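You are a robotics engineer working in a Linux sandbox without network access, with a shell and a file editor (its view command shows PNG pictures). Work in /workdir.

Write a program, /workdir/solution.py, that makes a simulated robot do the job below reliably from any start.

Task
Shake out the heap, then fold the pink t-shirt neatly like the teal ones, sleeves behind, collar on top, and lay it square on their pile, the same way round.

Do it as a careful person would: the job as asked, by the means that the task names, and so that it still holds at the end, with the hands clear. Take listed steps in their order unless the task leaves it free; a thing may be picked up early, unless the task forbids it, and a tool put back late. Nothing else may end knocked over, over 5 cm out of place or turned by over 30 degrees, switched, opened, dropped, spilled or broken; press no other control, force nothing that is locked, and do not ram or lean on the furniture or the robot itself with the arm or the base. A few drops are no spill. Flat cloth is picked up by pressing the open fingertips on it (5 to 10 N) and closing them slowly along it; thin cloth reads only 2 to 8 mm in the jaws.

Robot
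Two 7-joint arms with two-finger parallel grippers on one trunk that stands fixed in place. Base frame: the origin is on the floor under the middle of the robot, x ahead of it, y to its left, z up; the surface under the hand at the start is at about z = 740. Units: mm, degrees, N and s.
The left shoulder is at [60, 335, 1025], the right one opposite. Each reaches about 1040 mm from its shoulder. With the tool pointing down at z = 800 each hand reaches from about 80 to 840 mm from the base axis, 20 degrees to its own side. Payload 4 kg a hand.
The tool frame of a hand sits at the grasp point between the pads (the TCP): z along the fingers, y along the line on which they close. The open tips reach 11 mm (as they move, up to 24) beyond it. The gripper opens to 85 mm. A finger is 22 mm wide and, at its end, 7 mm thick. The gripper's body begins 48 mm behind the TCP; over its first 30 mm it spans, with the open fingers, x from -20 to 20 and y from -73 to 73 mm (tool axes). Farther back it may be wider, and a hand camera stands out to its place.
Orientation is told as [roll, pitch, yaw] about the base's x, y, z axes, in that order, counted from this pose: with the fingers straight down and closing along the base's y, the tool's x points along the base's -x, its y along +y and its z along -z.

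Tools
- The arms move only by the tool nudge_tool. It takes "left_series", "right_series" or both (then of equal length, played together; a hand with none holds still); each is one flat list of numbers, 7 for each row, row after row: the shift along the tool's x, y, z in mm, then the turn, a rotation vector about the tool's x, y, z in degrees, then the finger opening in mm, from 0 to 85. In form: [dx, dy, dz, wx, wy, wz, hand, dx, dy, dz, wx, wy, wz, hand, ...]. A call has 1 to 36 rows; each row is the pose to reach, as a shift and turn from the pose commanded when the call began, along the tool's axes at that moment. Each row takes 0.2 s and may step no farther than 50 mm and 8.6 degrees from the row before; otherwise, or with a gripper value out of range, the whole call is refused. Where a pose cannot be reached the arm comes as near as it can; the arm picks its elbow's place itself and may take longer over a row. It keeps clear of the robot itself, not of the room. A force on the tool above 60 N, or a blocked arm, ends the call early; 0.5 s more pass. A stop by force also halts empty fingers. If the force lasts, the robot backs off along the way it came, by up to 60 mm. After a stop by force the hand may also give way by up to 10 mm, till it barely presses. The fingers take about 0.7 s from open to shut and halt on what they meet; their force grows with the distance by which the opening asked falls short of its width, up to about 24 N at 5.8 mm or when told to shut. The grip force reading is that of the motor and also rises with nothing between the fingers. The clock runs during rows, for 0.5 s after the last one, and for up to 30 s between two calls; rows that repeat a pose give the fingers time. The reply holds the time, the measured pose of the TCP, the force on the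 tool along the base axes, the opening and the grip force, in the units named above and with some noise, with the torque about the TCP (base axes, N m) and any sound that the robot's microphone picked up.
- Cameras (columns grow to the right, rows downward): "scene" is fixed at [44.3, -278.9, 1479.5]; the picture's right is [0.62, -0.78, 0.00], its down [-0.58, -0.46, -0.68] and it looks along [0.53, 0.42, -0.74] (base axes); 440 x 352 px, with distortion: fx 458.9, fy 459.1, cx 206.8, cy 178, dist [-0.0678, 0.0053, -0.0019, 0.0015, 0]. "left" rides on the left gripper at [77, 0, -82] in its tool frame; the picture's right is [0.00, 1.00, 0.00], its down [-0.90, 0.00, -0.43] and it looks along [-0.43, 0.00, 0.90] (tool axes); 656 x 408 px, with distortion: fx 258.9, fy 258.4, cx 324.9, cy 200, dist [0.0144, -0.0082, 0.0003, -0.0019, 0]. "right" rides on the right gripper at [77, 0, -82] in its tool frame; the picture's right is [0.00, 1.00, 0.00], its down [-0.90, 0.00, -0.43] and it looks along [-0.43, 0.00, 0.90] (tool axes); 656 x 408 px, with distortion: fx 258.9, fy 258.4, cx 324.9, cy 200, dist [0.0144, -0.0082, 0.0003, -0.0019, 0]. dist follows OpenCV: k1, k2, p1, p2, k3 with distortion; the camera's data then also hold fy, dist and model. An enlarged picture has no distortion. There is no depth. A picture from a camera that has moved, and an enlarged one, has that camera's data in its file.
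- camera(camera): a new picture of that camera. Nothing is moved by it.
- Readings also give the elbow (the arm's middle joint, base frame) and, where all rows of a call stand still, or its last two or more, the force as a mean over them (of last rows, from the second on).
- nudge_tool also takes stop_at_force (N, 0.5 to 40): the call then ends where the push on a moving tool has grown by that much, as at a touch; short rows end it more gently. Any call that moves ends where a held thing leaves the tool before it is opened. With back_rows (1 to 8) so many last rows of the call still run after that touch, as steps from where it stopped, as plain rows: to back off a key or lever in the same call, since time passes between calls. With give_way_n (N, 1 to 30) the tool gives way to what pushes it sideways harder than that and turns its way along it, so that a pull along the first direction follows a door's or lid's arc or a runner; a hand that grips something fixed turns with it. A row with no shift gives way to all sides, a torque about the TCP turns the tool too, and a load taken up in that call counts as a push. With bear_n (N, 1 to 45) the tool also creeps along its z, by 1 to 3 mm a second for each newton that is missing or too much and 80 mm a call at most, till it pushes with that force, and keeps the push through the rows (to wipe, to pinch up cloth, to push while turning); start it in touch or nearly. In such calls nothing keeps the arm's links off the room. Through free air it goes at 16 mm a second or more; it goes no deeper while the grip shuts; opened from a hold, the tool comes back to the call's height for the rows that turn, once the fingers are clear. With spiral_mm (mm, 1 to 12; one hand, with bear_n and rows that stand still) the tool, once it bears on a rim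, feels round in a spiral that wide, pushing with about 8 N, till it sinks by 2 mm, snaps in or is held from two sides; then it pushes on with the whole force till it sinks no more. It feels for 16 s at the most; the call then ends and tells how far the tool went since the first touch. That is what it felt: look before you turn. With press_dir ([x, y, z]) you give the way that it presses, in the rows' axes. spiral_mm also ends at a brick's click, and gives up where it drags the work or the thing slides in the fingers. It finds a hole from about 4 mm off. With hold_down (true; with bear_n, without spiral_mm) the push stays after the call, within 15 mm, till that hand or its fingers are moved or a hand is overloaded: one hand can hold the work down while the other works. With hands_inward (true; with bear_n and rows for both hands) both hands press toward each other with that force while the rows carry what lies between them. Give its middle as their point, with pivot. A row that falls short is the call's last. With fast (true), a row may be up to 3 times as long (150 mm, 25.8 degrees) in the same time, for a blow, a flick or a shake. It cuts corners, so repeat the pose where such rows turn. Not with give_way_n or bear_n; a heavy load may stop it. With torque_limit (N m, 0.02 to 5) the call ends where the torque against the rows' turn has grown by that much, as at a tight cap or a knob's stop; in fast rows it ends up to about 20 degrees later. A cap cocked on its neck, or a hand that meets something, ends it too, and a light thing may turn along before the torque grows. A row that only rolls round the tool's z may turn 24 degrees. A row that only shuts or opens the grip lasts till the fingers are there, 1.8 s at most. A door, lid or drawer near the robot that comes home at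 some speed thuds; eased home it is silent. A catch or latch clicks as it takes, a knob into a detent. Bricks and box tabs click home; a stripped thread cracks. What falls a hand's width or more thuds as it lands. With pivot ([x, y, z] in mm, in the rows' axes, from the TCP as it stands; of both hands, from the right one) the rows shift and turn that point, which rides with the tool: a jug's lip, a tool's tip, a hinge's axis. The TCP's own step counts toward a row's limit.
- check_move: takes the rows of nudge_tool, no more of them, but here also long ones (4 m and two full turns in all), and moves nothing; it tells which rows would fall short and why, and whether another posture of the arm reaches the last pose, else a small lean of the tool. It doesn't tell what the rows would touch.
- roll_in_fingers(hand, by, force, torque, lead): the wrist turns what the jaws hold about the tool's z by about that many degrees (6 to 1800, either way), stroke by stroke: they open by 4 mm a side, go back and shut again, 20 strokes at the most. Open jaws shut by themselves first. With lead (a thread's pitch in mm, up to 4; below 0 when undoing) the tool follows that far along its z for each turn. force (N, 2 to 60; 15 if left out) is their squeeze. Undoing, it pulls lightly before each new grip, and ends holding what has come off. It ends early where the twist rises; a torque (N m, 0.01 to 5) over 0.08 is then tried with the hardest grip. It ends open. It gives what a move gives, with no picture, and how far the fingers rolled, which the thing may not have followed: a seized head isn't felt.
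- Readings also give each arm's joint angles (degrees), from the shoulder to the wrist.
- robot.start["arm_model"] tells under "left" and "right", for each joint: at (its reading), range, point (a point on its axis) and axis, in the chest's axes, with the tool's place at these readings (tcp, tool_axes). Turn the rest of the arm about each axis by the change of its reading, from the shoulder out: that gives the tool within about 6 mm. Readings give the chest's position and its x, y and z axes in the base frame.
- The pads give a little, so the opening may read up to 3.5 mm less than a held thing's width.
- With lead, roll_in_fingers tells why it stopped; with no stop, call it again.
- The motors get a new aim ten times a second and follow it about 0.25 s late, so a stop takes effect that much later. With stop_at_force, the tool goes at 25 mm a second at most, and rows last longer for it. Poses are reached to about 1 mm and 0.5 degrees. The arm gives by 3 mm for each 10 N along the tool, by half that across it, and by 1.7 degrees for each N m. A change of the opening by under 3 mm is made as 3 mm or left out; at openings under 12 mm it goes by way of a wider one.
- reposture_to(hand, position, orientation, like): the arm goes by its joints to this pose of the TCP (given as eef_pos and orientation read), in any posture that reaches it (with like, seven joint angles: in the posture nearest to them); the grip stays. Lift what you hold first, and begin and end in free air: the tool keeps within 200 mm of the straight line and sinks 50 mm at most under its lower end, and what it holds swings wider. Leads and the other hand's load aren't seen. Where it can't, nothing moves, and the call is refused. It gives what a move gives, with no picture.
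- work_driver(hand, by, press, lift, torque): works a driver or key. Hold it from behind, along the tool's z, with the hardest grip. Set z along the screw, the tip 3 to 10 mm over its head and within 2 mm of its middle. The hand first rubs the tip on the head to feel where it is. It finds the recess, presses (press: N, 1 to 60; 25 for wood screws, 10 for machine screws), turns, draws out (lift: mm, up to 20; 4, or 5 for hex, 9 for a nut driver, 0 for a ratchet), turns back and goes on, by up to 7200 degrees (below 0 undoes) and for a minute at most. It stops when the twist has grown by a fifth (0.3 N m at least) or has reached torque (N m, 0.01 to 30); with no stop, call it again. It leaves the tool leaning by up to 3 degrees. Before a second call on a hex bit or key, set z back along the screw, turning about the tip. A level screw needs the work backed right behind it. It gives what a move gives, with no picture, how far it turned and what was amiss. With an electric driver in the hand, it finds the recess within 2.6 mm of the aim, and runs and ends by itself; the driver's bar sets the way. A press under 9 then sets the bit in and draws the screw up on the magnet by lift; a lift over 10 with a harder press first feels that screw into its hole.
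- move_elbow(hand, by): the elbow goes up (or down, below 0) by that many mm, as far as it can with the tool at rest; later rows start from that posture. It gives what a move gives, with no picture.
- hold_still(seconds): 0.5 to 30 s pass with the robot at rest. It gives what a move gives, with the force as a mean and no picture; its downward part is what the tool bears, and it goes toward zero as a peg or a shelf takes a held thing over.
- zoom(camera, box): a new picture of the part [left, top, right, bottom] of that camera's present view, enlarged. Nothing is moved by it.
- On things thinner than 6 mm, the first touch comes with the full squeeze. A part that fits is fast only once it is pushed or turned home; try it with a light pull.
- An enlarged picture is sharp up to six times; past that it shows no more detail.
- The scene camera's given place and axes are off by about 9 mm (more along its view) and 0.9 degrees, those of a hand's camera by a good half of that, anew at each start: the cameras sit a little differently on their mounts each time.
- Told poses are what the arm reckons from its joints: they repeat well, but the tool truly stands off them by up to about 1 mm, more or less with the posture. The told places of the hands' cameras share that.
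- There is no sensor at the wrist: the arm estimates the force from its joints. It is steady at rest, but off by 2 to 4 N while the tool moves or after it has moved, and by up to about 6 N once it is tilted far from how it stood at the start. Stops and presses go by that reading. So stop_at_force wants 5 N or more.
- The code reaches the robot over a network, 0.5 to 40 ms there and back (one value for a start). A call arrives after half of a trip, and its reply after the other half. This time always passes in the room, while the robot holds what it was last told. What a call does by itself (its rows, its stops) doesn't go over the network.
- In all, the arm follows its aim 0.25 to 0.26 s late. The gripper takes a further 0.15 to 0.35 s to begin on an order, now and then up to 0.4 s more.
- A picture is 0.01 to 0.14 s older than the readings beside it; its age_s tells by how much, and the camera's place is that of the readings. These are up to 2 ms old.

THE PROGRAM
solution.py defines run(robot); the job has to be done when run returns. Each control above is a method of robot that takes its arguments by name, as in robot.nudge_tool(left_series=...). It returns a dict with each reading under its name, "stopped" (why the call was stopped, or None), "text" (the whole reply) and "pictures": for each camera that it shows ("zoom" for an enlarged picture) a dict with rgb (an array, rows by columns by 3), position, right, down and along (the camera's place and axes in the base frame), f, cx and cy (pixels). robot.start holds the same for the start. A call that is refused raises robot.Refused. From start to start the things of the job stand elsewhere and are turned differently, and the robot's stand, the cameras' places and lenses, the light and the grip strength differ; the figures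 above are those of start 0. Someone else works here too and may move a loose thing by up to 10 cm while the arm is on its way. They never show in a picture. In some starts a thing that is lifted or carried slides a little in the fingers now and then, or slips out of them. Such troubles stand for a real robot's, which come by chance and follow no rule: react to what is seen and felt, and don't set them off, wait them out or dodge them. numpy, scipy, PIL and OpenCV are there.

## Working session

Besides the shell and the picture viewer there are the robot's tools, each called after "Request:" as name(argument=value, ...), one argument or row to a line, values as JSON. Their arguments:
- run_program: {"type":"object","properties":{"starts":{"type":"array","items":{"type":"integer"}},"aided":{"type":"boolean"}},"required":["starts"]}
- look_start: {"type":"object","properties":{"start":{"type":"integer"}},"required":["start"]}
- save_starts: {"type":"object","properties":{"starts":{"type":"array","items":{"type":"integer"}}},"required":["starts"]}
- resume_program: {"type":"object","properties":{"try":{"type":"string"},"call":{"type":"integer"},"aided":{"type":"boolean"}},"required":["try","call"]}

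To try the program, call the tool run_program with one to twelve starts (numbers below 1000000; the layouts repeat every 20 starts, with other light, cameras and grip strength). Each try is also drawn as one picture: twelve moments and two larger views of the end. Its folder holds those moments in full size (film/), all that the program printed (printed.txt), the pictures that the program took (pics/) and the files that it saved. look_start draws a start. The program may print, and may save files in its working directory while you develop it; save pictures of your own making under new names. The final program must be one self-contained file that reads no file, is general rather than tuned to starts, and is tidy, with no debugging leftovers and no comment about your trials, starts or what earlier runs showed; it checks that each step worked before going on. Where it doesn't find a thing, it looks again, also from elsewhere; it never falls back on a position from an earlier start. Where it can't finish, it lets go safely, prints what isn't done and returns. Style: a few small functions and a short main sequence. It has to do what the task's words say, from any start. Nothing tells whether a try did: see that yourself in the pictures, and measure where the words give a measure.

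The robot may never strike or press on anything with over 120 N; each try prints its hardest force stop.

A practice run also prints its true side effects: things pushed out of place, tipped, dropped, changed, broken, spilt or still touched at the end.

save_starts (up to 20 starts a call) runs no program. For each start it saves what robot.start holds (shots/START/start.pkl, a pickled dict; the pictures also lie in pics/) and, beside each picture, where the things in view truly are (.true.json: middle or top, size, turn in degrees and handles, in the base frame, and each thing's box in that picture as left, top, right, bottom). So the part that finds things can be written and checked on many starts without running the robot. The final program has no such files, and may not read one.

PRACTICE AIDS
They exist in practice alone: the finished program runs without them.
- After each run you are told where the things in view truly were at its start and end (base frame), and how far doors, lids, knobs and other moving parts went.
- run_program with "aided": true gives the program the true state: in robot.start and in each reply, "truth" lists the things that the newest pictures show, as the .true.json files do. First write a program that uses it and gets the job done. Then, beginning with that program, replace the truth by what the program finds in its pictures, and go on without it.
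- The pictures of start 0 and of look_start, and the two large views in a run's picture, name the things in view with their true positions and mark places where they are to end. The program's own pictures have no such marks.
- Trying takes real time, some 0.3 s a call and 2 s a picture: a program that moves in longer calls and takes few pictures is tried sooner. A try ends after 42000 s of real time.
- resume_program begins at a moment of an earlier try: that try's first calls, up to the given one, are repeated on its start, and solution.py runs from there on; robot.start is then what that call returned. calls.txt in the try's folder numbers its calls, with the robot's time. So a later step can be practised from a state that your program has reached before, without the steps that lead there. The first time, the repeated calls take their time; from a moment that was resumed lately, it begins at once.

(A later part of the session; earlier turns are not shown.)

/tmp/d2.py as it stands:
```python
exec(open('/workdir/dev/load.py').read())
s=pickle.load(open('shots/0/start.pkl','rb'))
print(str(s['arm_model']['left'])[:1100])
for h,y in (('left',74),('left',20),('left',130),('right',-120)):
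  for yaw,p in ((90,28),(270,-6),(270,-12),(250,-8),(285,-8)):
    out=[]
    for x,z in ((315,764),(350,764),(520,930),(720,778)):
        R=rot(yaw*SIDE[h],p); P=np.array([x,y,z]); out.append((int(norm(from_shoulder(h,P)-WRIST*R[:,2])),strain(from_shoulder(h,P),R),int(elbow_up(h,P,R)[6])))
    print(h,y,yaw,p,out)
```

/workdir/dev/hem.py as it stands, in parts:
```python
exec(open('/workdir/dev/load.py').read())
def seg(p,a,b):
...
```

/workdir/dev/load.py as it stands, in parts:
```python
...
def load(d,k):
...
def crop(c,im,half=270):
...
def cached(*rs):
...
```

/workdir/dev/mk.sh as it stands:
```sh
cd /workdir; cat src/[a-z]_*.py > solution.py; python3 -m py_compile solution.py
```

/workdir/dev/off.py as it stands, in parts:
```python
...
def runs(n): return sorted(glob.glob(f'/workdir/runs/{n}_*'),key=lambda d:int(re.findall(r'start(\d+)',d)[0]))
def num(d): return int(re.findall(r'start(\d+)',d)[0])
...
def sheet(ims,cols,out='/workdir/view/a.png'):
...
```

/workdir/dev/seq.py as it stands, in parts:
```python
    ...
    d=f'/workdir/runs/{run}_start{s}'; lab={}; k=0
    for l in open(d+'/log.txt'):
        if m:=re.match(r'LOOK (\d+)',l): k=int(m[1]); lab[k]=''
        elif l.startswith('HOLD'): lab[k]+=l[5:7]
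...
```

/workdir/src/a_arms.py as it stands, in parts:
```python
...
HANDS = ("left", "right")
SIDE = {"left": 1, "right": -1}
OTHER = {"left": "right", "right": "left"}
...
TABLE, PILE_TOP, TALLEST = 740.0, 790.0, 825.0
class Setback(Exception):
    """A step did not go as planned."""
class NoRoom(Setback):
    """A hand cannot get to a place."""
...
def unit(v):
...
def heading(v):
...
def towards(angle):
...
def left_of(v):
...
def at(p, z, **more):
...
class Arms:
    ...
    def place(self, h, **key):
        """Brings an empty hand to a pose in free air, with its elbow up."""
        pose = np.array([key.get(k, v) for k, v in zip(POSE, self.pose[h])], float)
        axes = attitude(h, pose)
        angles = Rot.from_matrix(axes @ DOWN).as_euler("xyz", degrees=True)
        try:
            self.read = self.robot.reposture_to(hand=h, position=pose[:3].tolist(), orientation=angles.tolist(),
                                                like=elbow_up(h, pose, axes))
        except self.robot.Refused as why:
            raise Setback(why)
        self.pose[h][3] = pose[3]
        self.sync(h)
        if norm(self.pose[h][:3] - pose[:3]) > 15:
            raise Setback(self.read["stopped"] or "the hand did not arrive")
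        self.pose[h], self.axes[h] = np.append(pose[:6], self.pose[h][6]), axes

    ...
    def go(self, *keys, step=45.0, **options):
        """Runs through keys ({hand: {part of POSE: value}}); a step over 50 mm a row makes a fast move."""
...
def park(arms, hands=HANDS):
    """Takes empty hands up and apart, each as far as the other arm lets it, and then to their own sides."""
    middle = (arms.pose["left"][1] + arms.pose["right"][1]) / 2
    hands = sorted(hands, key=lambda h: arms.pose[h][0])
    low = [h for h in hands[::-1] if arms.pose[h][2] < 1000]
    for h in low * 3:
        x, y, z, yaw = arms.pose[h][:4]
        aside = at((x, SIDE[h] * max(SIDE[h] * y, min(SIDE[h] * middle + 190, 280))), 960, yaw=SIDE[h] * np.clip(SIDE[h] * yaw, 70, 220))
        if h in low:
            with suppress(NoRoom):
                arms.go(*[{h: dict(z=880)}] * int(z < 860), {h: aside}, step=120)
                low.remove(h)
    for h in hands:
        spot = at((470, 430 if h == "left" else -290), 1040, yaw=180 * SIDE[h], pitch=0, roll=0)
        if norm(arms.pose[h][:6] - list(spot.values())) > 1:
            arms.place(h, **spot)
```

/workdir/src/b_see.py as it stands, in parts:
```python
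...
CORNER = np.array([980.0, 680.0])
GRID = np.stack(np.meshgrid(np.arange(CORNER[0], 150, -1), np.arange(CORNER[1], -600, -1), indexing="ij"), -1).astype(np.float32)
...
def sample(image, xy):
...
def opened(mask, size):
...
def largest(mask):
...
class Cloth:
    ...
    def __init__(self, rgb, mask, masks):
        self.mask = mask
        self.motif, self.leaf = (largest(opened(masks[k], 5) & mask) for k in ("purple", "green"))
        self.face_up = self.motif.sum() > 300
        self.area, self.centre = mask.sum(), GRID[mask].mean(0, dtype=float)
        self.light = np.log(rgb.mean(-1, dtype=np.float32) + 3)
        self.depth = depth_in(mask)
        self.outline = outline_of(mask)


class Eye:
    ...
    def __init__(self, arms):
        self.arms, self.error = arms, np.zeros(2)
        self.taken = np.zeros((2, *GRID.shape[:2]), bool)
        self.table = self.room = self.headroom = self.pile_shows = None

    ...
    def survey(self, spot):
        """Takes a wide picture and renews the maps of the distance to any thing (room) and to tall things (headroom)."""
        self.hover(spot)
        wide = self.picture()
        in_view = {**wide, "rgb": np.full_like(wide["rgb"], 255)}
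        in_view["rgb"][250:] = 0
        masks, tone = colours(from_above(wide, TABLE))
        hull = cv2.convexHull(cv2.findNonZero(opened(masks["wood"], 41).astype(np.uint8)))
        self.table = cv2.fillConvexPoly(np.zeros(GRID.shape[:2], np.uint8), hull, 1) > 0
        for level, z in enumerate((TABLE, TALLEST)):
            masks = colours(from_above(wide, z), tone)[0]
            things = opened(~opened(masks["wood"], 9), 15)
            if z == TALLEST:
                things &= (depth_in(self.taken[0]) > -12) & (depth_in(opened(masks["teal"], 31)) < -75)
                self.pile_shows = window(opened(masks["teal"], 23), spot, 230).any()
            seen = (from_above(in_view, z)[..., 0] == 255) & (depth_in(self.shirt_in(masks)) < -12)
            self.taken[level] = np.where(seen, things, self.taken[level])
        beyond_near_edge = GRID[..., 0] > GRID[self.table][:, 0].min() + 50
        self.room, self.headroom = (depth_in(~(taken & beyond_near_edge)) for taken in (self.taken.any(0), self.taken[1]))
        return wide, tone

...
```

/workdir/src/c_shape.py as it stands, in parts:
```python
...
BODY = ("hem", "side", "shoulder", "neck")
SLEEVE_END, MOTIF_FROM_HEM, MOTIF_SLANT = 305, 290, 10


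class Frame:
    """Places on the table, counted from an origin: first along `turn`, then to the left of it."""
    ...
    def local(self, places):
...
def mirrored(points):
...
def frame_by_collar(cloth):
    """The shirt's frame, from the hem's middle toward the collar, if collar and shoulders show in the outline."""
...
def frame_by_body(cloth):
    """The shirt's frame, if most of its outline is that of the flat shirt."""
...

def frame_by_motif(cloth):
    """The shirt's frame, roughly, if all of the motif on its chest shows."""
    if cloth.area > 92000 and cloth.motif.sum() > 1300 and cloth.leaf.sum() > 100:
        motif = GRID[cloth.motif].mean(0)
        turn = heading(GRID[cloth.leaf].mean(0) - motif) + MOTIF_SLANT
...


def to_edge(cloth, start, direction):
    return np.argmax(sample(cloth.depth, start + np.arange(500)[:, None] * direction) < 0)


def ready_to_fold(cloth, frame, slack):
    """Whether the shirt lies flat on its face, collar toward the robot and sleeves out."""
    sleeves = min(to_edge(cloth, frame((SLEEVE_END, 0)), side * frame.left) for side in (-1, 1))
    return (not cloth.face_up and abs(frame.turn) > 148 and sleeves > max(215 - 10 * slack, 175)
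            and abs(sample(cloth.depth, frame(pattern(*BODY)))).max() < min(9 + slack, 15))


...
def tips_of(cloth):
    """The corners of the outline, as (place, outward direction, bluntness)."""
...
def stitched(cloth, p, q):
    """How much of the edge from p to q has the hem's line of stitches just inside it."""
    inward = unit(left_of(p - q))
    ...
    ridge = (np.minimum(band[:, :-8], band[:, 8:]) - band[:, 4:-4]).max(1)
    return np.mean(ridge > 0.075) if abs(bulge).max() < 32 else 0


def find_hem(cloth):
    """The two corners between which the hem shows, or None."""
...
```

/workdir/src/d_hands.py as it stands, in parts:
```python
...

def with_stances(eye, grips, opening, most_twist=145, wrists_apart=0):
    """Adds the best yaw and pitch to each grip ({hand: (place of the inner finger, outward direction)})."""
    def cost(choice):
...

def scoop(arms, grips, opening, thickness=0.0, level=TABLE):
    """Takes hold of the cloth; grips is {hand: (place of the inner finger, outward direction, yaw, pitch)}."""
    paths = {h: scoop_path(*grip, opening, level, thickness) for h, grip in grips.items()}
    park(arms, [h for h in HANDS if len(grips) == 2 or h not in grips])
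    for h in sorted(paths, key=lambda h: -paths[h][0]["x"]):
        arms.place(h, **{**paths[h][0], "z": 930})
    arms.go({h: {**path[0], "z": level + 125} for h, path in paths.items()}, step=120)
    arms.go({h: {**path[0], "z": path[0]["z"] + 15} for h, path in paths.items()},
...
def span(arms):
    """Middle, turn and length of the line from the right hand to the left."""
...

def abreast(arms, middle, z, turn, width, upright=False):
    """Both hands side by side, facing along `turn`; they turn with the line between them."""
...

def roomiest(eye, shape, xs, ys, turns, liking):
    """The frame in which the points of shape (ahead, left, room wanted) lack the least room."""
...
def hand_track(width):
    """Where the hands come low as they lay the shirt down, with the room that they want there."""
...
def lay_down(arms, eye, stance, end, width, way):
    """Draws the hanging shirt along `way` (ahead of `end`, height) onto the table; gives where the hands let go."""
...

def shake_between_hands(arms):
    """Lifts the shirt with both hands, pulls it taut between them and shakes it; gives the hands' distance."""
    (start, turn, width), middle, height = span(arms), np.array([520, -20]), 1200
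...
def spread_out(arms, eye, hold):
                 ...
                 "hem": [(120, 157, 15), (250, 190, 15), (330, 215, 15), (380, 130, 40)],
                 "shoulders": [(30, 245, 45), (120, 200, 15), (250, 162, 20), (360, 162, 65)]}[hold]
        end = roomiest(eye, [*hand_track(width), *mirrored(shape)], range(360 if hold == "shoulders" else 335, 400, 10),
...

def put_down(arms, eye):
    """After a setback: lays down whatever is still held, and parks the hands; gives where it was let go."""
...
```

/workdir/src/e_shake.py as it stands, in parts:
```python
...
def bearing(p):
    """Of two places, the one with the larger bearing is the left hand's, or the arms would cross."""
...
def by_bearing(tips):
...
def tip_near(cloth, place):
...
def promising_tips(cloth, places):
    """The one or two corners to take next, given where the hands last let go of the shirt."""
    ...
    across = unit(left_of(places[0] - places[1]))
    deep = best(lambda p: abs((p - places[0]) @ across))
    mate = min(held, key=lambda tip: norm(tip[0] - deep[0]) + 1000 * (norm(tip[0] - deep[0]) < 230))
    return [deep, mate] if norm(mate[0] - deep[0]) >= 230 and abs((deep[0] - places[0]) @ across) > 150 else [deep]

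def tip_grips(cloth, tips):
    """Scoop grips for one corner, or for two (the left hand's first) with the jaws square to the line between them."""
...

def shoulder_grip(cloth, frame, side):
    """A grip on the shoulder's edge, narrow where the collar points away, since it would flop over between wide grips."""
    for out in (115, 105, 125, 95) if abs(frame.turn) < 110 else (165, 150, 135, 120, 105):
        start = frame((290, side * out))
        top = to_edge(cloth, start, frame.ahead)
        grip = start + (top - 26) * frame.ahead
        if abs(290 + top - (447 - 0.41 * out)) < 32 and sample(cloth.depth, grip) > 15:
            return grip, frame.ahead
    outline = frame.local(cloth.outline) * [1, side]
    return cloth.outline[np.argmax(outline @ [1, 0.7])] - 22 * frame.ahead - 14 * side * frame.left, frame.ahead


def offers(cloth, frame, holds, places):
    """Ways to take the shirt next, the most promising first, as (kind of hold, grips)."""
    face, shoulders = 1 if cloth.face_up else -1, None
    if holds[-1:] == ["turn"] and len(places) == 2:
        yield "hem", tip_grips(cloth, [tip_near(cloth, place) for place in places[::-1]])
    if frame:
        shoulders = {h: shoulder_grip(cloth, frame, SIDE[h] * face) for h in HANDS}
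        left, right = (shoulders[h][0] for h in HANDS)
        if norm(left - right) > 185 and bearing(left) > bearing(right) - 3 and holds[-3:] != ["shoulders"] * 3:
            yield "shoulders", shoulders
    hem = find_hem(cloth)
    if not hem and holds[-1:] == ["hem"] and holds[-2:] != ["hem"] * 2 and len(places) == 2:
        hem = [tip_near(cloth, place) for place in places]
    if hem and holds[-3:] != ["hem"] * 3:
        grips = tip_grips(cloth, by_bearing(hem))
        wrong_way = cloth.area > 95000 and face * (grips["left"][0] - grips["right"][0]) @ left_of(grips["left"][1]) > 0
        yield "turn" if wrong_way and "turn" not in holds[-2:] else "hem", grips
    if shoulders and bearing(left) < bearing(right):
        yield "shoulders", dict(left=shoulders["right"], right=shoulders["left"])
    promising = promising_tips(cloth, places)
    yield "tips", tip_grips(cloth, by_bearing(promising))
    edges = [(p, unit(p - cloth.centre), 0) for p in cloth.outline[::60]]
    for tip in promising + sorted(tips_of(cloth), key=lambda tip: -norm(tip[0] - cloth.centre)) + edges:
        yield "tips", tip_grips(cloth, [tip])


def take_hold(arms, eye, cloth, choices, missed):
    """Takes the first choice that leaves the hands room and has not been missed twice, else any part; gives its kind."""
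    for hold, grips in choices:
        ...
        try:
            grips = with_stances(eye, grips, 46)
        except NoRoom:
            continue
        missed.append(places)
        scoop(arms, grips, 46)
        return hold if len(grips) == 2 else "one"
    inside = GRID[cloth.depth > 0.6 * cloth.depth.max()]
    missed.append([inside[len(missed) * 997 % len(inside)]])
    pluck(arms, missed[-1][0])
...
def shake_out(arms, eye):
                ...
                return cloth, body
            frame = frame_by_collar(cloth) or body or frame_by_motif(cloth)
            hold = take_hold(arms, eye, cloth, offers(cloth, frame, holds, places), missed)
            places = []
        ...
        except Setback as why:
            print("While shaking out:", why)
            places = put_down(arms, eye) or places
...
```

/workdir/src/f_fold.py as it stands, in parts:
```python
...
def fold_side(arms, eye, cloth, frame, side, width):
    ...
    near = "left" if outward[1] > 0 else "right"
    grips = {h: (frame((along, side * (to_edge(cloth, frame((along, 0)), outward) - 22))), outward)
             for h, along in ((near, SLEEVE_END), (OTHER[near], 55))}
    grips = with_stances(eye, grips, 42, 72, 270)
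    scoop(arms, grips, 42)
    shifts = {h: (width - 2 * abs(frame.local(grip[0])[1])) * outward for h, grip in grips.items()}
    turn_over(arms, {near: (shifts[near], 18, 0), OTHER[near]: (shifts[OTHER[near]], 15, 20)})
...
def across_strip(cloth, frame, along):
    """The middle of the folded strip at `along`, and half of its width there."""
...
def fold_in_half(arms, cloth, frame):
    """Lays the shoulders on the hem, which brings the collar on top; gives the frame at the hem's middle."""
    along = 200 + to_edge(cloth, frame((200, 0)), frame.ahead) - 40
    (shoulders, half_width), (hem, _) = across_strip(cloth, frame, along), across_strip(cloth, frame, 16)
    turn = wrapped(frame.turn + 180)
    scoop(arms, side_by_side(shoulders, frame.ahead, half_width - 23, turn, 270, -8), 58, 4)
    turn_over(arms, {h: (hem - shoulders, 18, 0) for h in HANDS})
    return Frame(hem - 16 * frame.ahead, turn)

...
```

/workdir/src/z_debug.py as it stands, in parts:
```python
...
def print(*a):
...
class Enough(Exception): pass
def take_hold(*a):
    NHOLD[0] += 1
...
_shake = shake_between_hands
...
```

View /workdir/view/a.png

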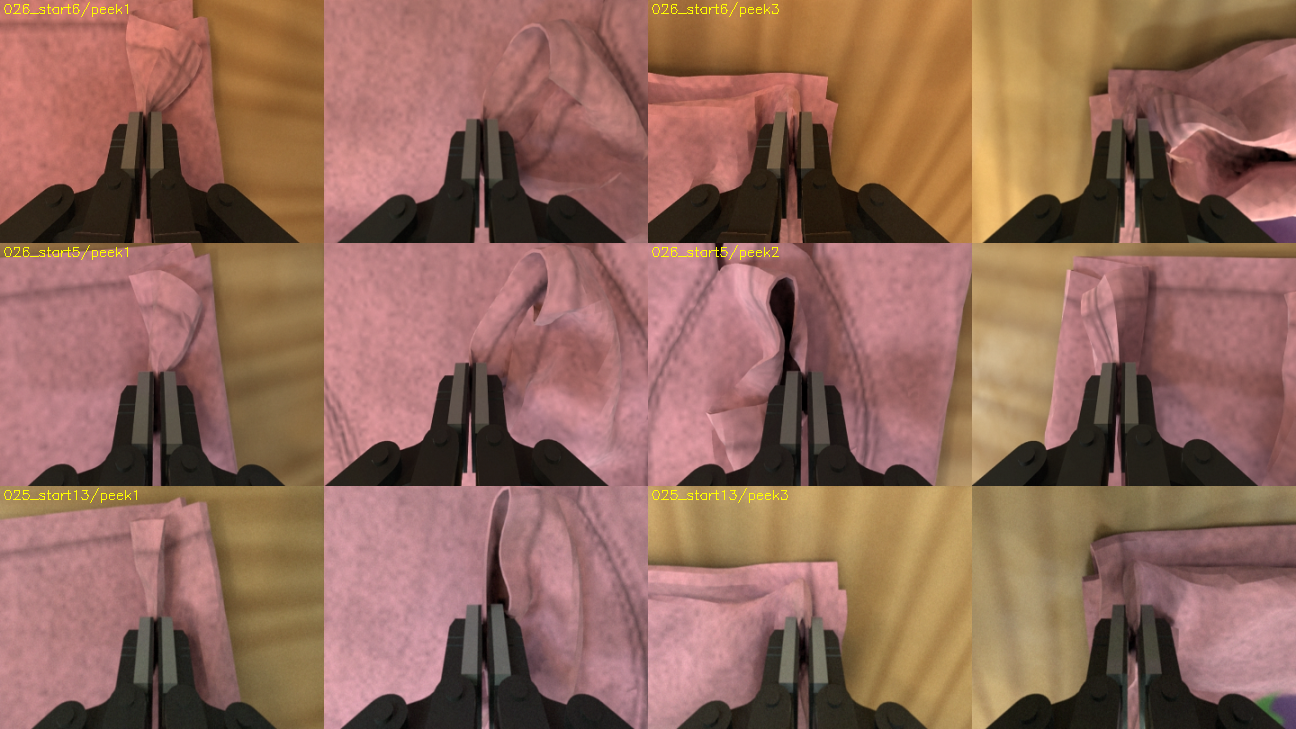

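```bash
cd /workdir && cp -r src /tmp/src_026 && python3 - <<'EOF'
def sub(f,pairs):
    s=open(f).read()
    for a,b in pairs:
        assert a in s,(f,a); s=s.replace(a,b)
    open(f,'w').write(s)
def cut(f,a,b,new):
    s=open(f).read(); i=s.index(a); j=s.index(b) if b else len(s); open(f,'w').write(s[:i]+new+s[j:])

sub('src/a_arms.py',[('''        except self.robot.Refused as why:
            raise Setback(why)
        self.pose[h][3] = pose[3]''','''        except self.robot.Refused as why:
            raise NoRoom(why)
        self.pose[h][3] = pose[3]''')])
sub('src/b_see.py',[("self.arms, self.error = arms, np.zeros(2)","self.arms, self.error, self.right_edge = arms, np.zeros(2), 0"),
('''        for level, z in enumerate((TABLE, TALLEST)):''','''        self.right_edge = min(self.right_edge, GRID[self.table][:, 1].min())
        for level, z in enumerate((TABLE, TALLEST)):''')])

cut('src/c_shape.py','def frame_by_motif','def to_edge','''def frame_by_hem(cloth, hem):
    """The shirt's frame, roughly, if its whole length lies spread behind the hem."""
    ahead = unit(left_of(hem[0][0] - hem[1][0]))
    frame = Frame((hem[0][0] + hem[1][0]) / 2, heading(ahead * (ahead @ (cloth.centre - hem[0][0]))))
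    body = frame.local(GRID[cloth.mask][::9])
    if cloth.area > 98000 and body[:, 0].max() > 385:
        lower, upper = (body[abs(body[:, 0] - along) < 30, 1].mean() for along in (50, 190))
        return Frame(frame((0, lower)), frame.turn + heading((140, upper - lower)) / 2)


''')
sub('src/c_shape.py',[("SLEEVE_END, MOTIF_FROM_HEM, MOTIF_SLANT = 305, 290, 10\n",""),
('''def ready_to_fold(''','''def sleeve_tip(cloth, frame, side):
    """How far along the shirt a sleeve stands out most, and how far out that is."""
    outline = frame.local(cloth.outline) * [1, side]
    outline = outline[abs(outline[:, 0] - 315) < 30]
    return outline[outline[:, 1] > outline[:, 1].max() - 5, 0].mean(), outline[:, 1].max()


def ready_to_fold('''),
('''    sleeves = min(to_edge(cloth, frame((SLEEVE_END, 0)), side * frame.left) for side in (-1, 1))
''','''    sleeves = min(sleeve_tip(cloth, frame, side)[1] for side in (-1, 1))
'''),("max(215 - 10 * slack, 175)","max(205 - 10 * slack, 180)"),
("    return np.mean(ridge > 0.075) if abs(bulge).max() < 32 else 0","    return np.mean(ridge > 0.075) if abs(bulge).max() < 40 else -1")])
cut('src/c_shape.py','def find_hem',None,'''def find_hem(cloth, doubt):
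    """The two corners between which the hem shows best, as a long, stitched edge with square ends; else None."""
    def score(a, b):
        edge = a[0] - b[0]
        square = min(a[1] @ unit(edge), -b[1] @ unit(edge))
        return 8 * stitched(cloth, a[0], b[0]) + min(norm(edge), 310) / 80 + 1.4 * square - 12 * max(a[2], b[2]) - 3.3

    pairs = [(a, b) for a, b in itertools.combinations(tips_of(cloth), 2) if 185 < norm(a[0] - b[0]) < 345]
    best = max(pairs, key=lambda pair: score(*pair), default=None)
    return best if best and score(*best) > -doubt else None
''')
sub('src/b_see.py',[('''        self.motif, self.leaf = (largest(opened(masks[k], 5) & mask) for k in ("purple", "green"))
        self.face_up = self.motif.sum() > 300
''','''        self.motif = largest(opened(masks["purple"], 5) & mask)
        self.face_up = self.motif.sum() > 300
''')])

sub('src/d_hands.py',[("most_twist=145, wrists_apart=0","most_twist=145, wrists_apart=220"),
('''def scoop(arms, grips''','''def approach(arms, poses):
    """Brings the hands over their places, the far one first or, if the near one is in its way, that one first."""
    for order in (-1, 1):
        park(arms, [h for h in HANDS if len(poses) == 2 or h not in poses])
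        with suppress(NoRoom):
            for h in sorted(poses, key=lambda h: order * poses[h]["x"]):
                arms.place(h, **{**poses[h], "z": 930})
            return
    raise NoRoom("the arms are in each other's way")


def scoop(arms, grips'''),
('''    park(arms, [h for h in HANDS if len(grips) == 2 or h not in grips])
    for h in sorted(paths, key=lambda h: -paths[h][0]["x"]):
        arms.place(h, **{**paths[h][0], "z": 930})
''','''    approach(arms, {h: path[0] for h, path in paths.items()})
''')])
cut('src/d_hands.py','def abreast','def roomiest','''def abreast(arms, middle, z, turn, width, tilt=None):
    """Both hands side by side, facing along `turn`; they turn with the line between them, and `tilt` points them ahead."""
    key = {}
    for h in HANDS:
        yaw = SIDE[h] * np.clip(SIDE[h] * (arms.pose[h][3] + turn - span(arms)[1]), 30, 235)
        key[h] = at(middle + SIDE[h] * left_of(towards(turn)) * width / 2, z, yaw=yaw)
        if tilt is not None:
            along, across = towards(yaw - turn)
            key[h].update(pitch=max(SIDE[h] * across, 0) * max(280 - width, 0) / 4 - tilt * along, roll=-tilt * across)
    return key


''')
cut('src/d_hands.py','def shake_between_hands','def put_down','''def shake_between_hands(arms, hold):
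    """Lifts the shirt with both hands, spreads it between them and shakes it; gives the hands' distance and tilt."""
    (start, turn, width), middle, height = span(arms), np.array([520, -20]), 1200
    tilt = 50 if hold == "shoulders" else 0
    arms.go({h: dict(z=855 - 25 * SIDE[h] * np.sin(np.radians(turn))) for h in HANDS},
            abreast(arms, start * 0.8 + middle * 0.2, 930, turn * 0.55, width * 0.97),
            abreast(arms, middle, height, 0, width * 0.97, tilt), step=100)
    widest = dict(tips=470, hem=295, turn=width, shoulders=width + 8)[hold]
    if widest > width + 20:
        arms.go(abreast(arms, middle, height, 0, widest), stop_at_force=4)
    width = span(arms)[2] - 14 if arms.read["stopped"] else max(widest, width)
    arms.go(*[abreast(arms, middle + [s, 0], height - s, 0, width - 10) for s in (0, 45, -20, 45, -20, 0)], step=140)
    return width, tilt


def spread_out(arms, eye, hold):
    """Shakes the shirt from two hands and lays it out, with room for what comes after that kind of hold."""
    width, tilt = shake_between_hands(arms, hold)
    if hold == "turn":
        way = [(200, 1195), (190, 1000)]
        end = roomiest(eye, [*hand_track(width), *mirrored([(200, 170, 20)])], range(470, 640, 20), range(-40, 140, 20), [-88],
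                       lambda x, y, turn: (x - 470) + abs(y - 40))
    else:
        def liking(x, y, turn):
            rightmost = y + 470 * np.sin(np.radians(turn)) - width / 2
            return 4 * x + turn ** 2 + y ** 2 / 40 + 1000 * np.maximum(eye.right_edge + 150 - rightmost, 0)

        way = [(470, 1195), (450, 1135)]
        shape = {"tips": [(ahead, min(width / 2, 185), 20) for ahead in (110, 220, 330)],
                 "hem": [(120, 157, 15), (250, 190, 15), (330, 215, 15), (380, 130, 40)],
                 "shoulders": [(40, 240, 50), (120, 200, 15), (250, 162, 20), (340, 162, 65)]}[hold]
        end = roomiest(eye, [*hand_track(width), *mirrored(shape)], range(360 if hold == "shoulders" else 335, 400, 10),
                       range(-200, 120, 10), range(-18, 25, 3), liking)
    return lay_down(arms, eye, lambda p, z: abreast(arms, p, z, end.turn, width, tilt * min(max(z - 810, 0) / 150, 1)), end, width, way)


''')

cut('src/e_shake.py','def shoulder_grip','def take_hold','''def shoulder_grip(cloth, frame, side):
    """A grip on the shoulder's edge, narrow where the collar points away, since it would flop over between wide grips."""
    for out in (115, 105, 125, 95) if abs(frame.turn) < 110 else (155, 145, 135, 125, 110):
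        start = frame((290, side * out))
        top = to_edge(cloth, start, frame.ahead)
        grip = start + (top - 26) * frame.ahead
        if -24 < 290 + top - (447 - 0.41 * out) < 32 and sample(cloth.depth, grip) > 15:
            return grip, frame.ahead
    outline = frame.local(cloth.outline) * [1, side]
    return cloth.outline[np.argmax(outline @ [1, 0.7])] - 22 * frame.ahead - 14 * side * frame.left, frame.ahead


def offers(cloth, frame, holds, places):
    """Ways to take the shirt next, the most promising first, as (kind of hold, grips)."""
    face, last, held = 1 if cloth.face_up else -1, holds[-1] if len(places) == 2 else None, [tip_near(cloth, p) for p in places]
    if last == "turn":
        yield "hem", tip_grips(cloth, held[::-1])
    hem = find_hem(cloth, 2 if last and cloth.area > 85000 else 0)
    if last == "hem" and not hem and holds[-2:] != ["hem"] * 2:
        hem = held
    guess = hem and frame_by_hem(cloth, hem)
    if not frame and guess and (abs(guess.turn) < 50 or last == "shoulders"):
        frame = guess
    if frame:
        shoulders = {h: shoulder_grip(cloth, frame, SIDE[h] * face) for h in HANDS}
        if bearing(shoulders["left"][0]) > bearing(shoulders["right"][0]) - 3 and holds[-3:] != ["shoulders"] * 3:
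            yield "shoulders", shoulders
    if hem and holds[-3:] != ["hem"] * 3:
        grips = tip_grips(cloth, by_bearing(hem))
        wrong_way = guess and face * (grips["left"][0] - grips["right"][0]) @ left_of(grips["left"][1]) > 0
        if wrong_way and abs(bearing(hem[0][0]) - bearing(hem[1][0])) < 6:
            yield "hem", dict(left=grips["right"], right=grips["left"])
        yield "turn" if wrong_way and "turn" not in holds[-2:] else "hem", grips
    if frame and bearing(shoulders["left"][0]) < bearing(shoulders["right"][0]):
        yield "shoulders", dict(left=shoulders["right"], right=shoulders["left"])
    promising = promising_tips(cloth, places)
    yield "tips", tip_grips(cloth, by_bearing(promising))
    edges = [(p, unit(p - cloth.centre), 0) for p in cloth.outline[::60]]
    for tip in promising + sorted(tips_of(cloth), key=lambda tip: -norm(tip[0] - cloth.centre)) + edges:
        yield "tips", tip_grips(cloth, [tip])


''')
sub('src/e_shake.py',[('''        try:
            grips = with_stances(eye, grips, 46)
        except NoRoom:
            continue
        missed.append(places)
        scoop(arms, grips, 46)
        return hold if len(grips) == 2 else "one"
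''','''        with suppress(NoRoom):
            grips = with_stances(eye, grips, 46)
            missed.append(places)
            scoop(arms, grips, 46)
            return hold if len(grips) == 2 else "one"
'''),('''            frame = frame_by_collar(cloth) or body or frame_by_motif(cloth)
            hold = take_hold(arms, eye, cloth, offers(cloth, frame, holds, places), missed)''','''            hold = take_hold(arms, eye, cloth, offers(cloth, frame_by_collar(cloth) or body, holds, places), missed)'''),
('''    deep = best(lambda p: abs((p - places[0]) @ across))
''','''    across *= np.sign((cloth.centre - places[0]) @ across)
    deep = best(lambda p: (p - places[0]) @ across)
    if (deep[0] - places[0]) @ across > 330 and cloth.area > 90000:
        return [best(lambda p: p @ (across + 0.7 * side * left_of(across))) for side in (1, -1)]
'''),("and abs((deep[0] - places[0]) @ across) > 150","and (deep[0] - places[0]) @ across > 150")])
sub('src/f_fold.py',[('''    grips = {h: (frame((along, side * (to_edge(cloth, frame((along, 0)), outward) - 22))), outward)
             for h, along in ((near, SLEEVE_END), (OTHER[near], 55))}
''','''    edges = {near: sleeve_tip(cloth, frame, side), OTHER[near]: (55, to_edge(cloth, frame((55, 0)), outward))}
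    grips = {h: (frame((along, side * (out - 24))), outward) for h, (along, out) in edges.items()}
'''),("(width - 2 * abs","(width + 4 - 2 * abs"),("frame.ahead) - 40","frame.ahead) - 44"),("270, -8), 58, 4)","270, -8), 62, 4)"),
("across_strip(cloth, frame, 16)","across_strip(cloth, frame, 20)"),("hem - 16 * frame.ahead","hem - 20 * frame.ahead")])
sub('src/z_debug.py',[('''def shake_between_hands(arms):
    w = _shake(arms); print("WIDTH x", w); return w''','''def shake_between_hands(*a):
    w = _shake(*a); print("WIDTH x", w[0]); return w''')])
EOF
sh dev/mk.sh
cat > dev/pol.py <<'EOF'
exec(open('/workdir/dev/load.py').read())
import re
run=sys.argv[1]; sel=sys.argv[2].split(','); sc=float(sys.argv[3]); only=len(sys.argv)>5; H={}
for d in runs(run):
    holds,places,k,last=[],[],0,{}
    for l in open(d+'/log.txt'):
        if m:=re.match(r'LOOK (\d+)',l): k=int(m[1]); H[num(d),k]=[list(holds),list(places),None]
        elif l.startswith('HOLD'): h=l.split()[1]; H[num(d),k][2]=h; holds.append(h); n=1 if h=='one' else 2; places=[]
        elif l.startswith('While sh'): n=1
        elif ' nud ' in l and holds and not places and re.search(r'w2[34]\.',l):
            places=[np.array(eval(m))[:2]+[34,0] for m in re.findall(r'[lr](\[[-\d, ]+\]) w2',l)]
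ims=[]
for key,c in cached(run):
    if str(key[1]) not in sel or key[2]<3 or c.area<70000 or (key[1],key[2]) not in H: continue
    holds,places,was=H[key[1],key[2]]; body=frame_by_body(c)
    im=c.rgb.copy()
    if body and ready_to_fold(c,body,max(holds.count('shoulders')-1,0)): hold='FLAT'
    else:
        hold,g=next(o for o in offers(c,frame_by_collar(c) or body,holds,places) if len(o[1])==1 or norm(o[1]['left'][0]-o[1]['right'][0])>180)
        for h,(p,n) in g.items():
            a,b=(tuple(int(v) for v in (CORNER-q)[::-1]) for q in (p,p+46*n)); col=(255,255,0) if h=='left' else (0,255,255); cv2.line(im,a,b,col,5); cv2.circle(im,a,10,col,-1)
        if len(g)==1: hold='one'
    if only and hold==was and hold!='tips': continue
    im=cv2.resize(crop(c,im,290),None,fx=sc,fy=sc,interpolation=cv2.INTER_AREA); cv2.putText(im,f'{key[1]}:{key[2]} {holds[-1][:2] if holds else ""}>{hold[:2]}',(2,11),0,.42,(255,255,255),1); ims.append(im)
sheet(ims,int(sys.argv[4]))
EOF
python3 dev/pol.py 026 0,1,2,3,4,5,6,7,8,9,10,11 0.27 9 only
```

```text
(no output)
```

View /workdir/view/a.png

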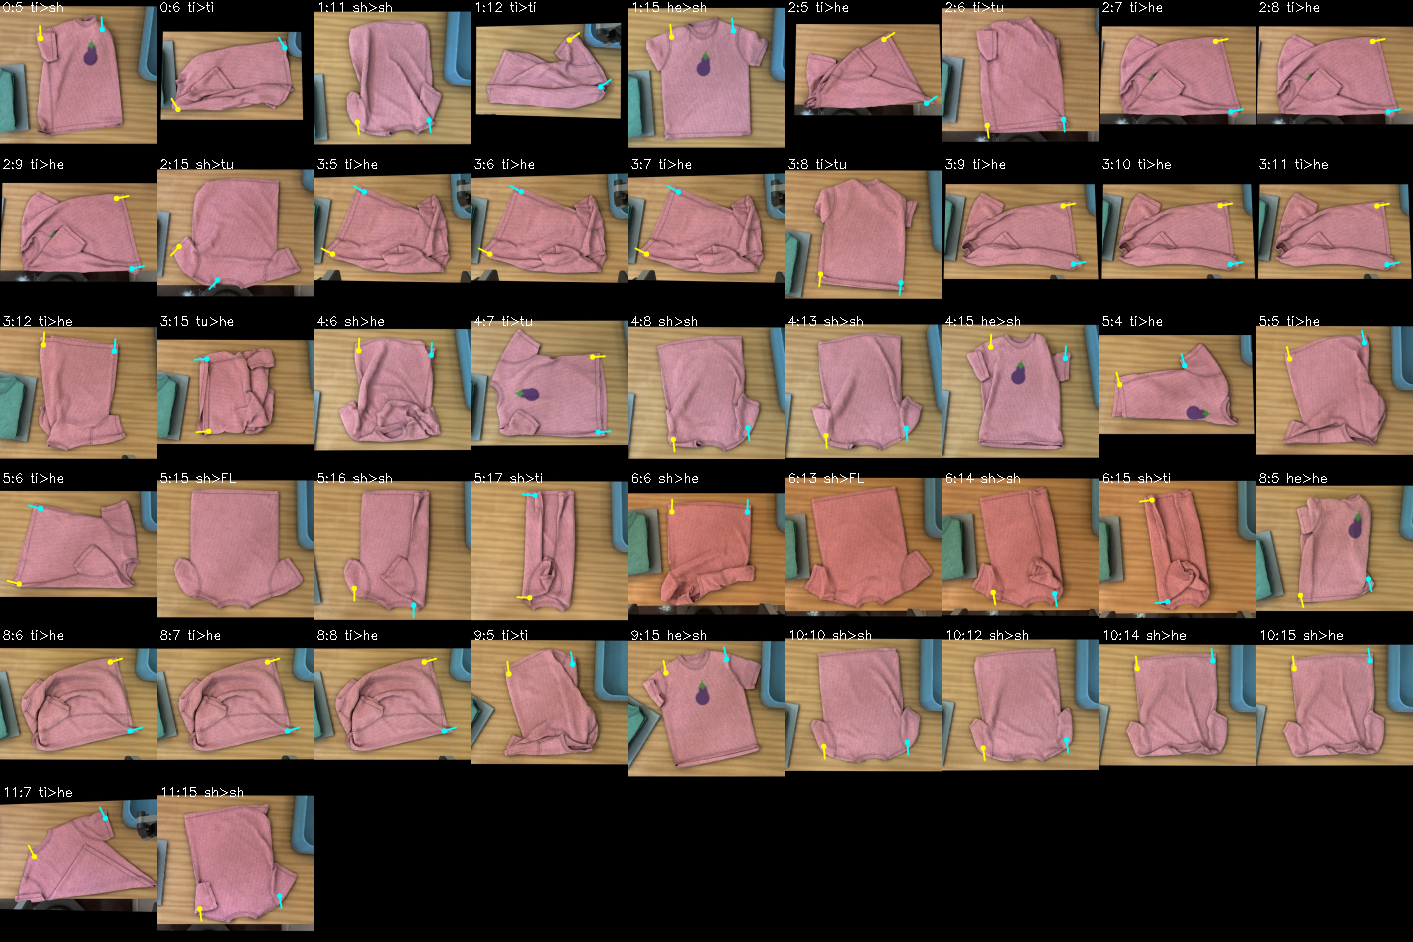

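```bash
cd /workdir && cat > dev/ed.py <<'EOF'
def sub(f,*pairs):
    f='/workdir/src/'+f; s=open(f).read()
    for a,b in pairs:
        assert a in s,(f,a); s=s.replace(a,b)
    open(f,'w').write(s)
def cut(f,a,b,new):
    f='/workdir/src/'+f; s=open(f).read(); i=s.index(a); j=s.index(b) if b else len(s); open(f,'w').write(s[:i]+new+s[j:])
EOF
python3 - <<'EOF'
exec(open('/workdir/dev/ed.py').read())
sub('c_shape.py',("cloth.area > 98000 and","cloth.area > 92000 and"))
sub('e_shake.py',('''    hem = find_hem(cloth, 2 if last and cloth.area > 85000 else 0)
    if last == "hem" and not hem and holds[-2:] != ["hem"] * 2:
        hem = held
''','''    promising, hem = promising_tips(cloth, places), find_hem(cloth, 1 if last == "tips" and cloth.area > 88000 else 0)
    if not hem and last == "hem" and holds[-2:] != ["hem"] * 2:
        hem = held
    if not hem and last == "shoulders" and cloth.area > 100000 and len(promising) == 2:
        hem = promising
'''),('''    promising = promising_tips(cloth, places)
    yield "tips"''','''    yield "tips"'''),
('(abs(guess.turn) < 50 or last == "shoulders")','(abs(guess.turn) < (110 if cloth.area > 120000 else 50) or last == "shoulders")'),
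("np.argmax(outline @ [1, 0.7])]","np.argmax(outline[:, 0] - 0.8 * abs(outline[:, 1] - 140))]"),
("- 22 * frame.ahead - 14 * side * frame.left","- 24 * frame.ahead - 12 * side * frame.left"))
sub('z_debug.py',("[0], 13","[0], 12"))
EOF
sh dev/mk.sh; (python3 dev/d2.py 026 2>&1 | cut -c1-150 | tail -30) & python3 dev/d1.py 2>&1 | tail -12; wait
```

```text
    [('left', [423, 143], 182, 18), ('right', [685, 119], -178, 24)]
  ok 0.2
018_start14 6 [729. -28.] 179 [np.True_, np.True_, np.True_, np.True_, np.True_]
    [('right', [399, -252], -181, 6), ('left', [672, -167], 179, 30)]
  ok 0.1
    [('left', [413, 160], 179, 6), ('right', [675, 113], -181, 18)]
  ok 0.2
018_start5 6 [740.  49.] -173 [np.True_, np.True_, np.True_, np.True_, np.True_]
    [('right', [472, -169], -173, 24), ('left', [702, -91], 187, 24)]
  ok 0.2
    [('left', [421, 193], 187, 6), ('right', [668, 176], -173, 24)]
  ok 0.1
0: on ti he sh on ti he he ti he he ti he he 
1: on ti he he tu he sh he sh sh ti tu he sh 
2: on ti ti he tu he he he ti he tu he sh he 
3: on ti on he he he sh he he he ti he tu he 
4: on ti he sh he sh sh sh sh he sh sh he sh 
5: on ti ti he he he sh ti he tu he sh sh FLAT
6: on ti he sh he sh sh sh he sh sh FLAT
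7: on ti on on ti ti ti ti on ti ti ti ti ti 
8: on he he he ti he he ti ti ti ti he he he 
9: on ti ti ti ti on ti he tu he sh sh he sh 
10: on ti on ti he tu he sh sh sh he sh he he 
11: on on ti he he sh tu he he ti ti ti sh sh 
```

Request:
run_program(
  starts=[7,8,10,11,12,13,14,15,16,17,18,19],
  aided=true,
)

```text
start 7: the program ran to its end; ended at 699 s after 279 calls; force stops 0; side effects: none; picture: runs/027_start7/film.png
truly, at the start (base frame, mm): pink t-shirt middle [479.0, 12.0, 768.0], its own corners (two of the hem, then the upper outer ends) [[414.0, 15.0, 742.0], [462.0, -63.0, 742.0], [497.0, -83.0, 741.0], [418.0, 82.0, 741.0]], the middle of its top edge [581.0, 14.0, 742.0], 20% lying open; folded teal t-shirt middle [448.0, 325.0, 779.0], turned -68.0 degrees; washing tub middle [694.0, -333.0, 780.0], turned -174.0 degrees; folded teal t-shirt middle [456.0, 333.0, 758.0], turned -71.0 degrees; ironing pad middle [451.0, 331.0, 744.0], turned -69.0 degrees
truly, at the end (base frame, mm): pink t-shirt middle [381.0, -76.0, 749.0], its own corners (two of the hem, then the upper outer ends) [[299.0, 170.0, 745.0], [430.0, -27.0, 742.0], [351.0, -341.0, 746.0], [542.0, 52.0, 754.0]], the middle of its top edge [475.0, -196.0, 742.0], 54% lying open; washing tub middle [694.0, -333.0, 780.0], turned -174.0 degrees

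start 8: the program ran to its end; ended at 669 s after 273 calls; force stops 0; side effects: none; picture: runs/027_start8/film.png
truly, at the start (base frame, mm): pink t-shirt middle [435.0, -99.0, 768.0], its own corners (two of the hem, then the upper outer ends) [[409.0, -160.0, 742.0], [499.0, -141.0, 742.0], [530.0, -115.0, 741.0], [348.0, -133.0, 741.0]], the middle of its top edge [468.0, -3.0, 742.0], 20% lying open; washing tub middle [692.0, -431.0, 780.0], turned 174.0 degrees; folded teal t-shirt middle [422.0, 273.0, 779.0], turned -77.0 degrees; folded teal t-shirt middle [433.0, 285.0, 758.0], turned -80.0 degrees; ironing pad middle [426.0, 279.0, 744.0], turned -78.0 degrees
truly, at the end (base frame, mm): pink t-shirt middle [357.0, -108.0, 749.0], its own corners (two of the hem, then the upper outer ends) [[331.0, 110.0, 742.0], [475.0, -91.0, 759.0], [358.0, -374.0, 756.0], [480.0, 46.0, 741.0]], the middle of its top edge [448.0, -207.0, 742.0], 49% lying open; washing tub middle [692.0, -431.0, 780.0], turned 174.0 degrees

start 10: the program ran to its end; ended at 575 s after 230 calls; force stops 0; side effects: none; picture: runs/027_start10/film.png
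truly, at the start (base frame, mm): pink t-shirt middle [429.0, -90.0, 768.0], its own corners (two of the hem, then the upper outer ends) [[364.0, -98.0, 742.0], [424.0, -167.0, 742.0], [463.0, -180.0, 741.0], [357.0, -31.0, 741.0]], the middle of its top edge [529.0, -71.0, 742.0], 20% lying open; folded teal t-shirt middle [431.0, 280.0, 779.0], turned -99.0 degrees; folded teal t-shirt middle [441.0, 277.0, 758.0], turned -101.0 degrees; ironing pad middle [437.0, 284.0, 744.0], turned -100.0 degrees; washing tub middle [683.0, -444.0, 780.0], turned 179.0 degrees
truly, at the end (base frame, mm): pink t-shirt middle [526.0, -54.0, 745.0], its own corners (two of the hem, then the upper outer ends) [[299.0, 105.0, 745.0], [316.0, -192.0, 758.0], [666.0, -210.0, 750.0], [658.0, 77.0, 758.0]], the middle of its top edge [721.0, -57.0, 742.0], 89% lying open; washing tub middle [683.0, -444.0, 780.0], turned 179.0 degrees

start 11: the program ran to its end; ended at 580 s after 230 calls; force stops 0; side effects: none; picture: runs/027_start11/film.png
truly, at the start (base frame, mm): pink t-shirt middle [536.0, -80.0, 768.0], its own corners (two of the hem, then the upper outer ends) [[502.0, -23.0, 742.0], [463.0, -106.0, 742.0], [466.0, -147.0, 741.0], [560.0, 10.0, 741.0]], the middle of its top edge [593.0, -164.0, 742.0], 20% lying open; folded teal t-shirt middle [497.0, 285.0, 779.0], turned -94.0 degrees; folded teal t-shirt middle [507.0, 284.0, 758.0], turned -97.0 degrees; ironing pad middle [503.0, 289.0, 744.0], turned -96.0 degrees
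truly, at the end (base frame, mm): pink t-shirt middle [592.0, -56.0, 744.0], its own corners (two of the hem, then the upper outer ends) [[386.0, 118.0, 755.0], [376.0, -185.0, 755.0], [688.0, -299.0, 749.0], [716.0, 170.0, 753.0]], the middle of its top edge [787.0, -66.0, 742.0], 99% lying open; washing tub middle [726.0, -444.0, 780.0], turned 175.0 degrees

start 12: the program ran to its end; ended at 590 s after 227 calls; force stops 0; side effects: none; picture: runs/027_start12/film.png
truly, at the start (base frame, mm): pink t-shirt middle [500.0, -94.0, 768.0], its own corners (two of the hem, then the upper outer ends) [[563.0, -113.0, 742.0], [535.0, -26.0, 742.0], [506.0, 2.0, 741.0], [542.0, -177.0, 741.0]], the middle of its top edge [401.0, -71.0, 742.0], 20% lying open; folded teal t-shirt middle [484.0, 264.0, 779.0], turned -79.0 degrees; folded teal t-shirt middle [495.0, 276.0, 758.0], turned -82.0 degrees; ironing pad middle [488.0, 270.0, 744.0], turned -81.0 degrees
truly, at the end (base frame, mm): pink t-shirt middle [533.0, -61.0, 748.0], its own corners (two of the hem, then the upper outer ends) [[310.0, 55.0, 746.0], [315.0, -205.0, 751.0], [674.0, -216.0, 746.0], [659.0, 68.0, 753.0]], the middle of its top edge [665.0, -62.0, 742.0], 79% lying open; washing tub middle [741.0, -437.0, 780.0], turned 170.0 degrees

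start 13: the program ran to its end; ended at 760 s after 309 calls; force stops 0; side effects: none; picture: runs/027_start13/film.png
truly, at the start (base frame, mm): pink t-shirt middle [481.0, -35.0, 768.0], its own corners (two of the hem, then the upper outer ends) [[420.0, -9.0, 742.0], [438.0, -99.0, 742.0], [465.0, -130.0, 741.0], [447.0, 52.0, 741.0]], the middle of its top edge [577.0, -68.0, 742.0], 20% lying open; folded teal t-shirt middle [404.0, 338.0, 779.0], turned -100.0 degrees; folded teal t-shirt middle [414.0, 335.0, 758.0], turned -102.0 degrees; ironing pad middle [410.0, 342.0, 744.0], turned -101.0 degrees; washing tub middle [707.0, -375.0, 780.0], turned -179.0 degrees
truly, at the end (base frame, mm): pink t-shirt middle [389.0, 340.0, 804.0], its own corners (two of the hem, then the upper outer ends) [[471.0, 383.0, 796.0], [437.0, 272.0, 804.0], [408.0, 359.0, 795.0], [412.0, 427.0, 792.0]], the middle of its top edge [490.0, 311.0, 791.0], 28% lying open; washing tub middle [707.0, -375.0, 780.0], turned -179.0 degrees

start 14: the program ran to its end; ended at 679 s after 277 calls; force stops 0; side effects: none; picture: runs/027_start14/film.png
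truly, at the start (base frame, mm): pink t-shirt middle [479.0, -41.0, 768.0], its own corners (two of the hem, then the upper outer ends) [[415.0, -53.0, 742.0], [480.0, -118.0, 742.0], [519.0, -129.0, 741.0], [403.0, 13.0, 741.0]], the middle of its top edge [578.0, -15.0, 742.0], 20% lying open; folded teal t-shirt middle [420.0, 350.0, 779.0], turned -88.0 degrees; folded teal t-shirt middle [430.0, 354.0, 758.0], turned -91.0 degrees; ironing pad middle [425.0, 355.0, 744.0], turned -90.0 degrees; washing tub middle [727.0, -384.0, 780.0], turned -174.0 degrees
truly, at the end (base frame, mm): pink t-shirt middle [517.0, -40.0, 746.0], its own corners (two of the hem, then the upper outer ends) [[724.0, 141.0, 742.0], [750.0, -167.0, 744.0], [485.0, -232.0, 749.0], [426.0, 94.0, 748.0]], the middle of its top edge [336.0, -65.0, 744.0], 88% lying open; washing tub middle [727.0, -384.0, 780.0], turned -174.0 degrees

start 15: the program ran to its end; ended at 734 s after 293 calls; force stops 0; side effects: none; picture: runs/027_start15/film.png
truly, at the start (base frame, mm): pink t-shirt middle [447.0, -48.0, 768.0], its own corners (two of the hem, then the upper outer ends) [[494.0, -94.0, 742.0], [509.0, -3.0, 742.0], [495.0, 35.0, 741.0], [448.0, -142.0, 741.0]], the middle of its top edge [369.0, 17.0, 742.0], 20% lying open; folded teal t-shirt middle [456.0, 294.0, 779.0], turned -123.0 degrees; folded teal t-shirt middle [464.0, 296.0, 758.0], turned -125.0 degrees; ironing pad middle [462.0, 295.0, 744.0], turned -124.0 degrees; washing tub middle [698.0, -401.0, 780.0], turned -180.0 degrees
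truly, at the end (base frame, mm): pink t-shirt middle [448.0, 306.0, 806.0], its own corners (two of the hem, then the upper outer ends) [[521.0, 272.0, 806.0], [496.0, 245.0, 806.0], [505.0, 318.0, 809.0], [475.0, 316.0, 798.0]], the middle of its top edge [518.0, 257.0, 797.0], 24% lying open; washing tub middle [698.0, -401.0, 780.0], turned -180.0 degrees

start 16: the program ran to its end; ended at 818 s after 341 calls; force stops 0; side effects: none; picture: runs/027_start16/film.png
truly, at the start (base frame, mm): pink t-shirt middle [430.0, -44.0, 768.0], its own corners (two of the hem, then the upper outer ends) [[373.0, -77.0, 742.0], [456.0, -117.0, 742.0], [496.0, -114.0, 741.0], [340.0, -19.0, 741.0]], the middle of its top edge [515.0, 13.0, 742.0], 20% lying open; folded teal t-shirt middle [411.0, 373.0, 779.0], turned -92.0 degrees; folded teal t-shirt middle [421.0, 374.0, 758.0], turned -95.0 degrees; ironing pad middle [416.0, 377.0, 744.0], turned -93.0 degrees; washing tub middle [683.0, -395.0, 780.0], turned -178.0 degrees
truly, at the end (base frame, mm): pink t-shirt middle [405.0, 375.0, 805.0], its own corners (two of the hem, then the upper outer ends) [[502.0, 384.0, 794.0], [484.0, 289.0, 811.0], [421.0, 395.0, 808.0], [398.0, 455.0, 798.0]], the middle of its top edge [508.0, 381.0, 796.0], 25% lying open; washing tub middle [683.0, -395.0, 780.0], turned -178.0 degrees

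start 17: the program ran to its end; ended at 473 s after 195 calls; force stops 0; side effects: none; picture: runs/027_start17/film.png
truly, at the start (base frame, mm): pink t-shirt middle [499.0, -33.0, 768.0], its own corners (two of the hem, then the upper outer ends) [[545.0, 13.0, 742.0], [455.0, 31.0, 742.0], [417.0, 18.0, 741.0], [592.0, -35.0, 741.0]], the middle of its top edge [431.0, -109.0, 742.0], 20% lying open; folded teal t-shirt middle [475.0, 361.0, 779.0], turned -108.0 degrees; folded teal t-shirt middle [484.0, 363.0, 758.0], turned -111.0 degrees; ironing pad middle [481.0, 364.0, 744.0], turned -109.0 degrees; washing tub middle [711.0, -373.0, 780.0], turned -178.0 degrees
truly, at the end (base frame, mm): pink t-shirt middle [464.0, 369.0, 805.0], its own corners (two of the hem, then the upper outer ends) [[552.0, 360.0, 797.0], [514.0, 279.0, 807.0], [494.0, 384.0, 799.0], [499.0, 426.0, 800.0]], the middle of its top edge [560.0, 342.0, 791.0], 25% lying open; washing tub middle [711.0, -373.0, 780.0], turned -178.0 degrees

start 18: the program ran to its end; ended at 688 s after 274 calls; force stops 0; side effects: none; picture: runs/027_start18/film.png
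truly, at the start (base frame, mm): pink t-shirt middle [497.0, -48.0, 768.0], its own corners (two of the hem, then the upper outer ends) [[545.0, -93.0, 742.0], [559.0, -2.0, 742.0], [544.0, 36.0, 741.0], [499.0, -141.0, 741.0]], the middle of its top edge [418.0, 16.0, 742.0], 20% lying open; folded teal t-shirt middle [503.0, 327.0, 779.0], turned -90.0 degrees; folded teal t-shirt middle [513.0, 330.0, 758.0], turned -92.0 degrees; ironing pad middle [508.0, 332.0, 744.0], turned -91.0 degrees
truly, at the end (base frame, mm): pink t-shirt middle [532.0, -45.0, 751.0], its own corners (two of the hem, then the upper outer ends) [[428.0, -140.0, 741.0], [309.0, -166.0, 754.0], [610.0, -72.0, 749.0], [715.0, -2.0, 759.0]], the middle of its top edge [644.0, 65.0, 755.0], 49% lying open; washing tub middle [719.0, -386.0, 780.0], turned -174.0 degrees

start 19: the program ran to its end; ended at 597 s after 237 calls; force stops 0; side effects: none; picture: runs/027_start19/film.png
truly, at the start (base frame, mm): pink t-shirt middle [499.0, -83.0, 768.0], its own corners (two of the hem, then the upper outer ends) [[545.0, -37.0, 742.0], [455.0, -19.0, 742.0], [417.0, -32.0, 741.0], [592.0, -85.0, 741.0]], the middle of its top edge [431.0, -159.0, 742.0], 20% lying open; folded teal t-shirt middle [474.0, 236.0, 779.0], turned -87.0 degrees; folded teal t-shirt middle [485.0, 241.0, 758.0], turned -90.0 degrees; ironing pad middle [479.0, 241.0, 744.0], turned -88.0 degrees
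truly, at the end (base frame, mm): pink t-shirt middle [468.0, 240.0, 804.0], its own corners (two of the hem, then the upper outer ends) [[548.0, 259.0, 806.0], [549.0, 191.0, 802.0], [499.0, 272.0, 817.0], [493.0, 283.0, 802.0]], the middle of its top edge [561.0, 233.0, 792.0], 27% lying open; washing tub middle [739.0, -431.0, 780.0], turned 179.0 degrees
```

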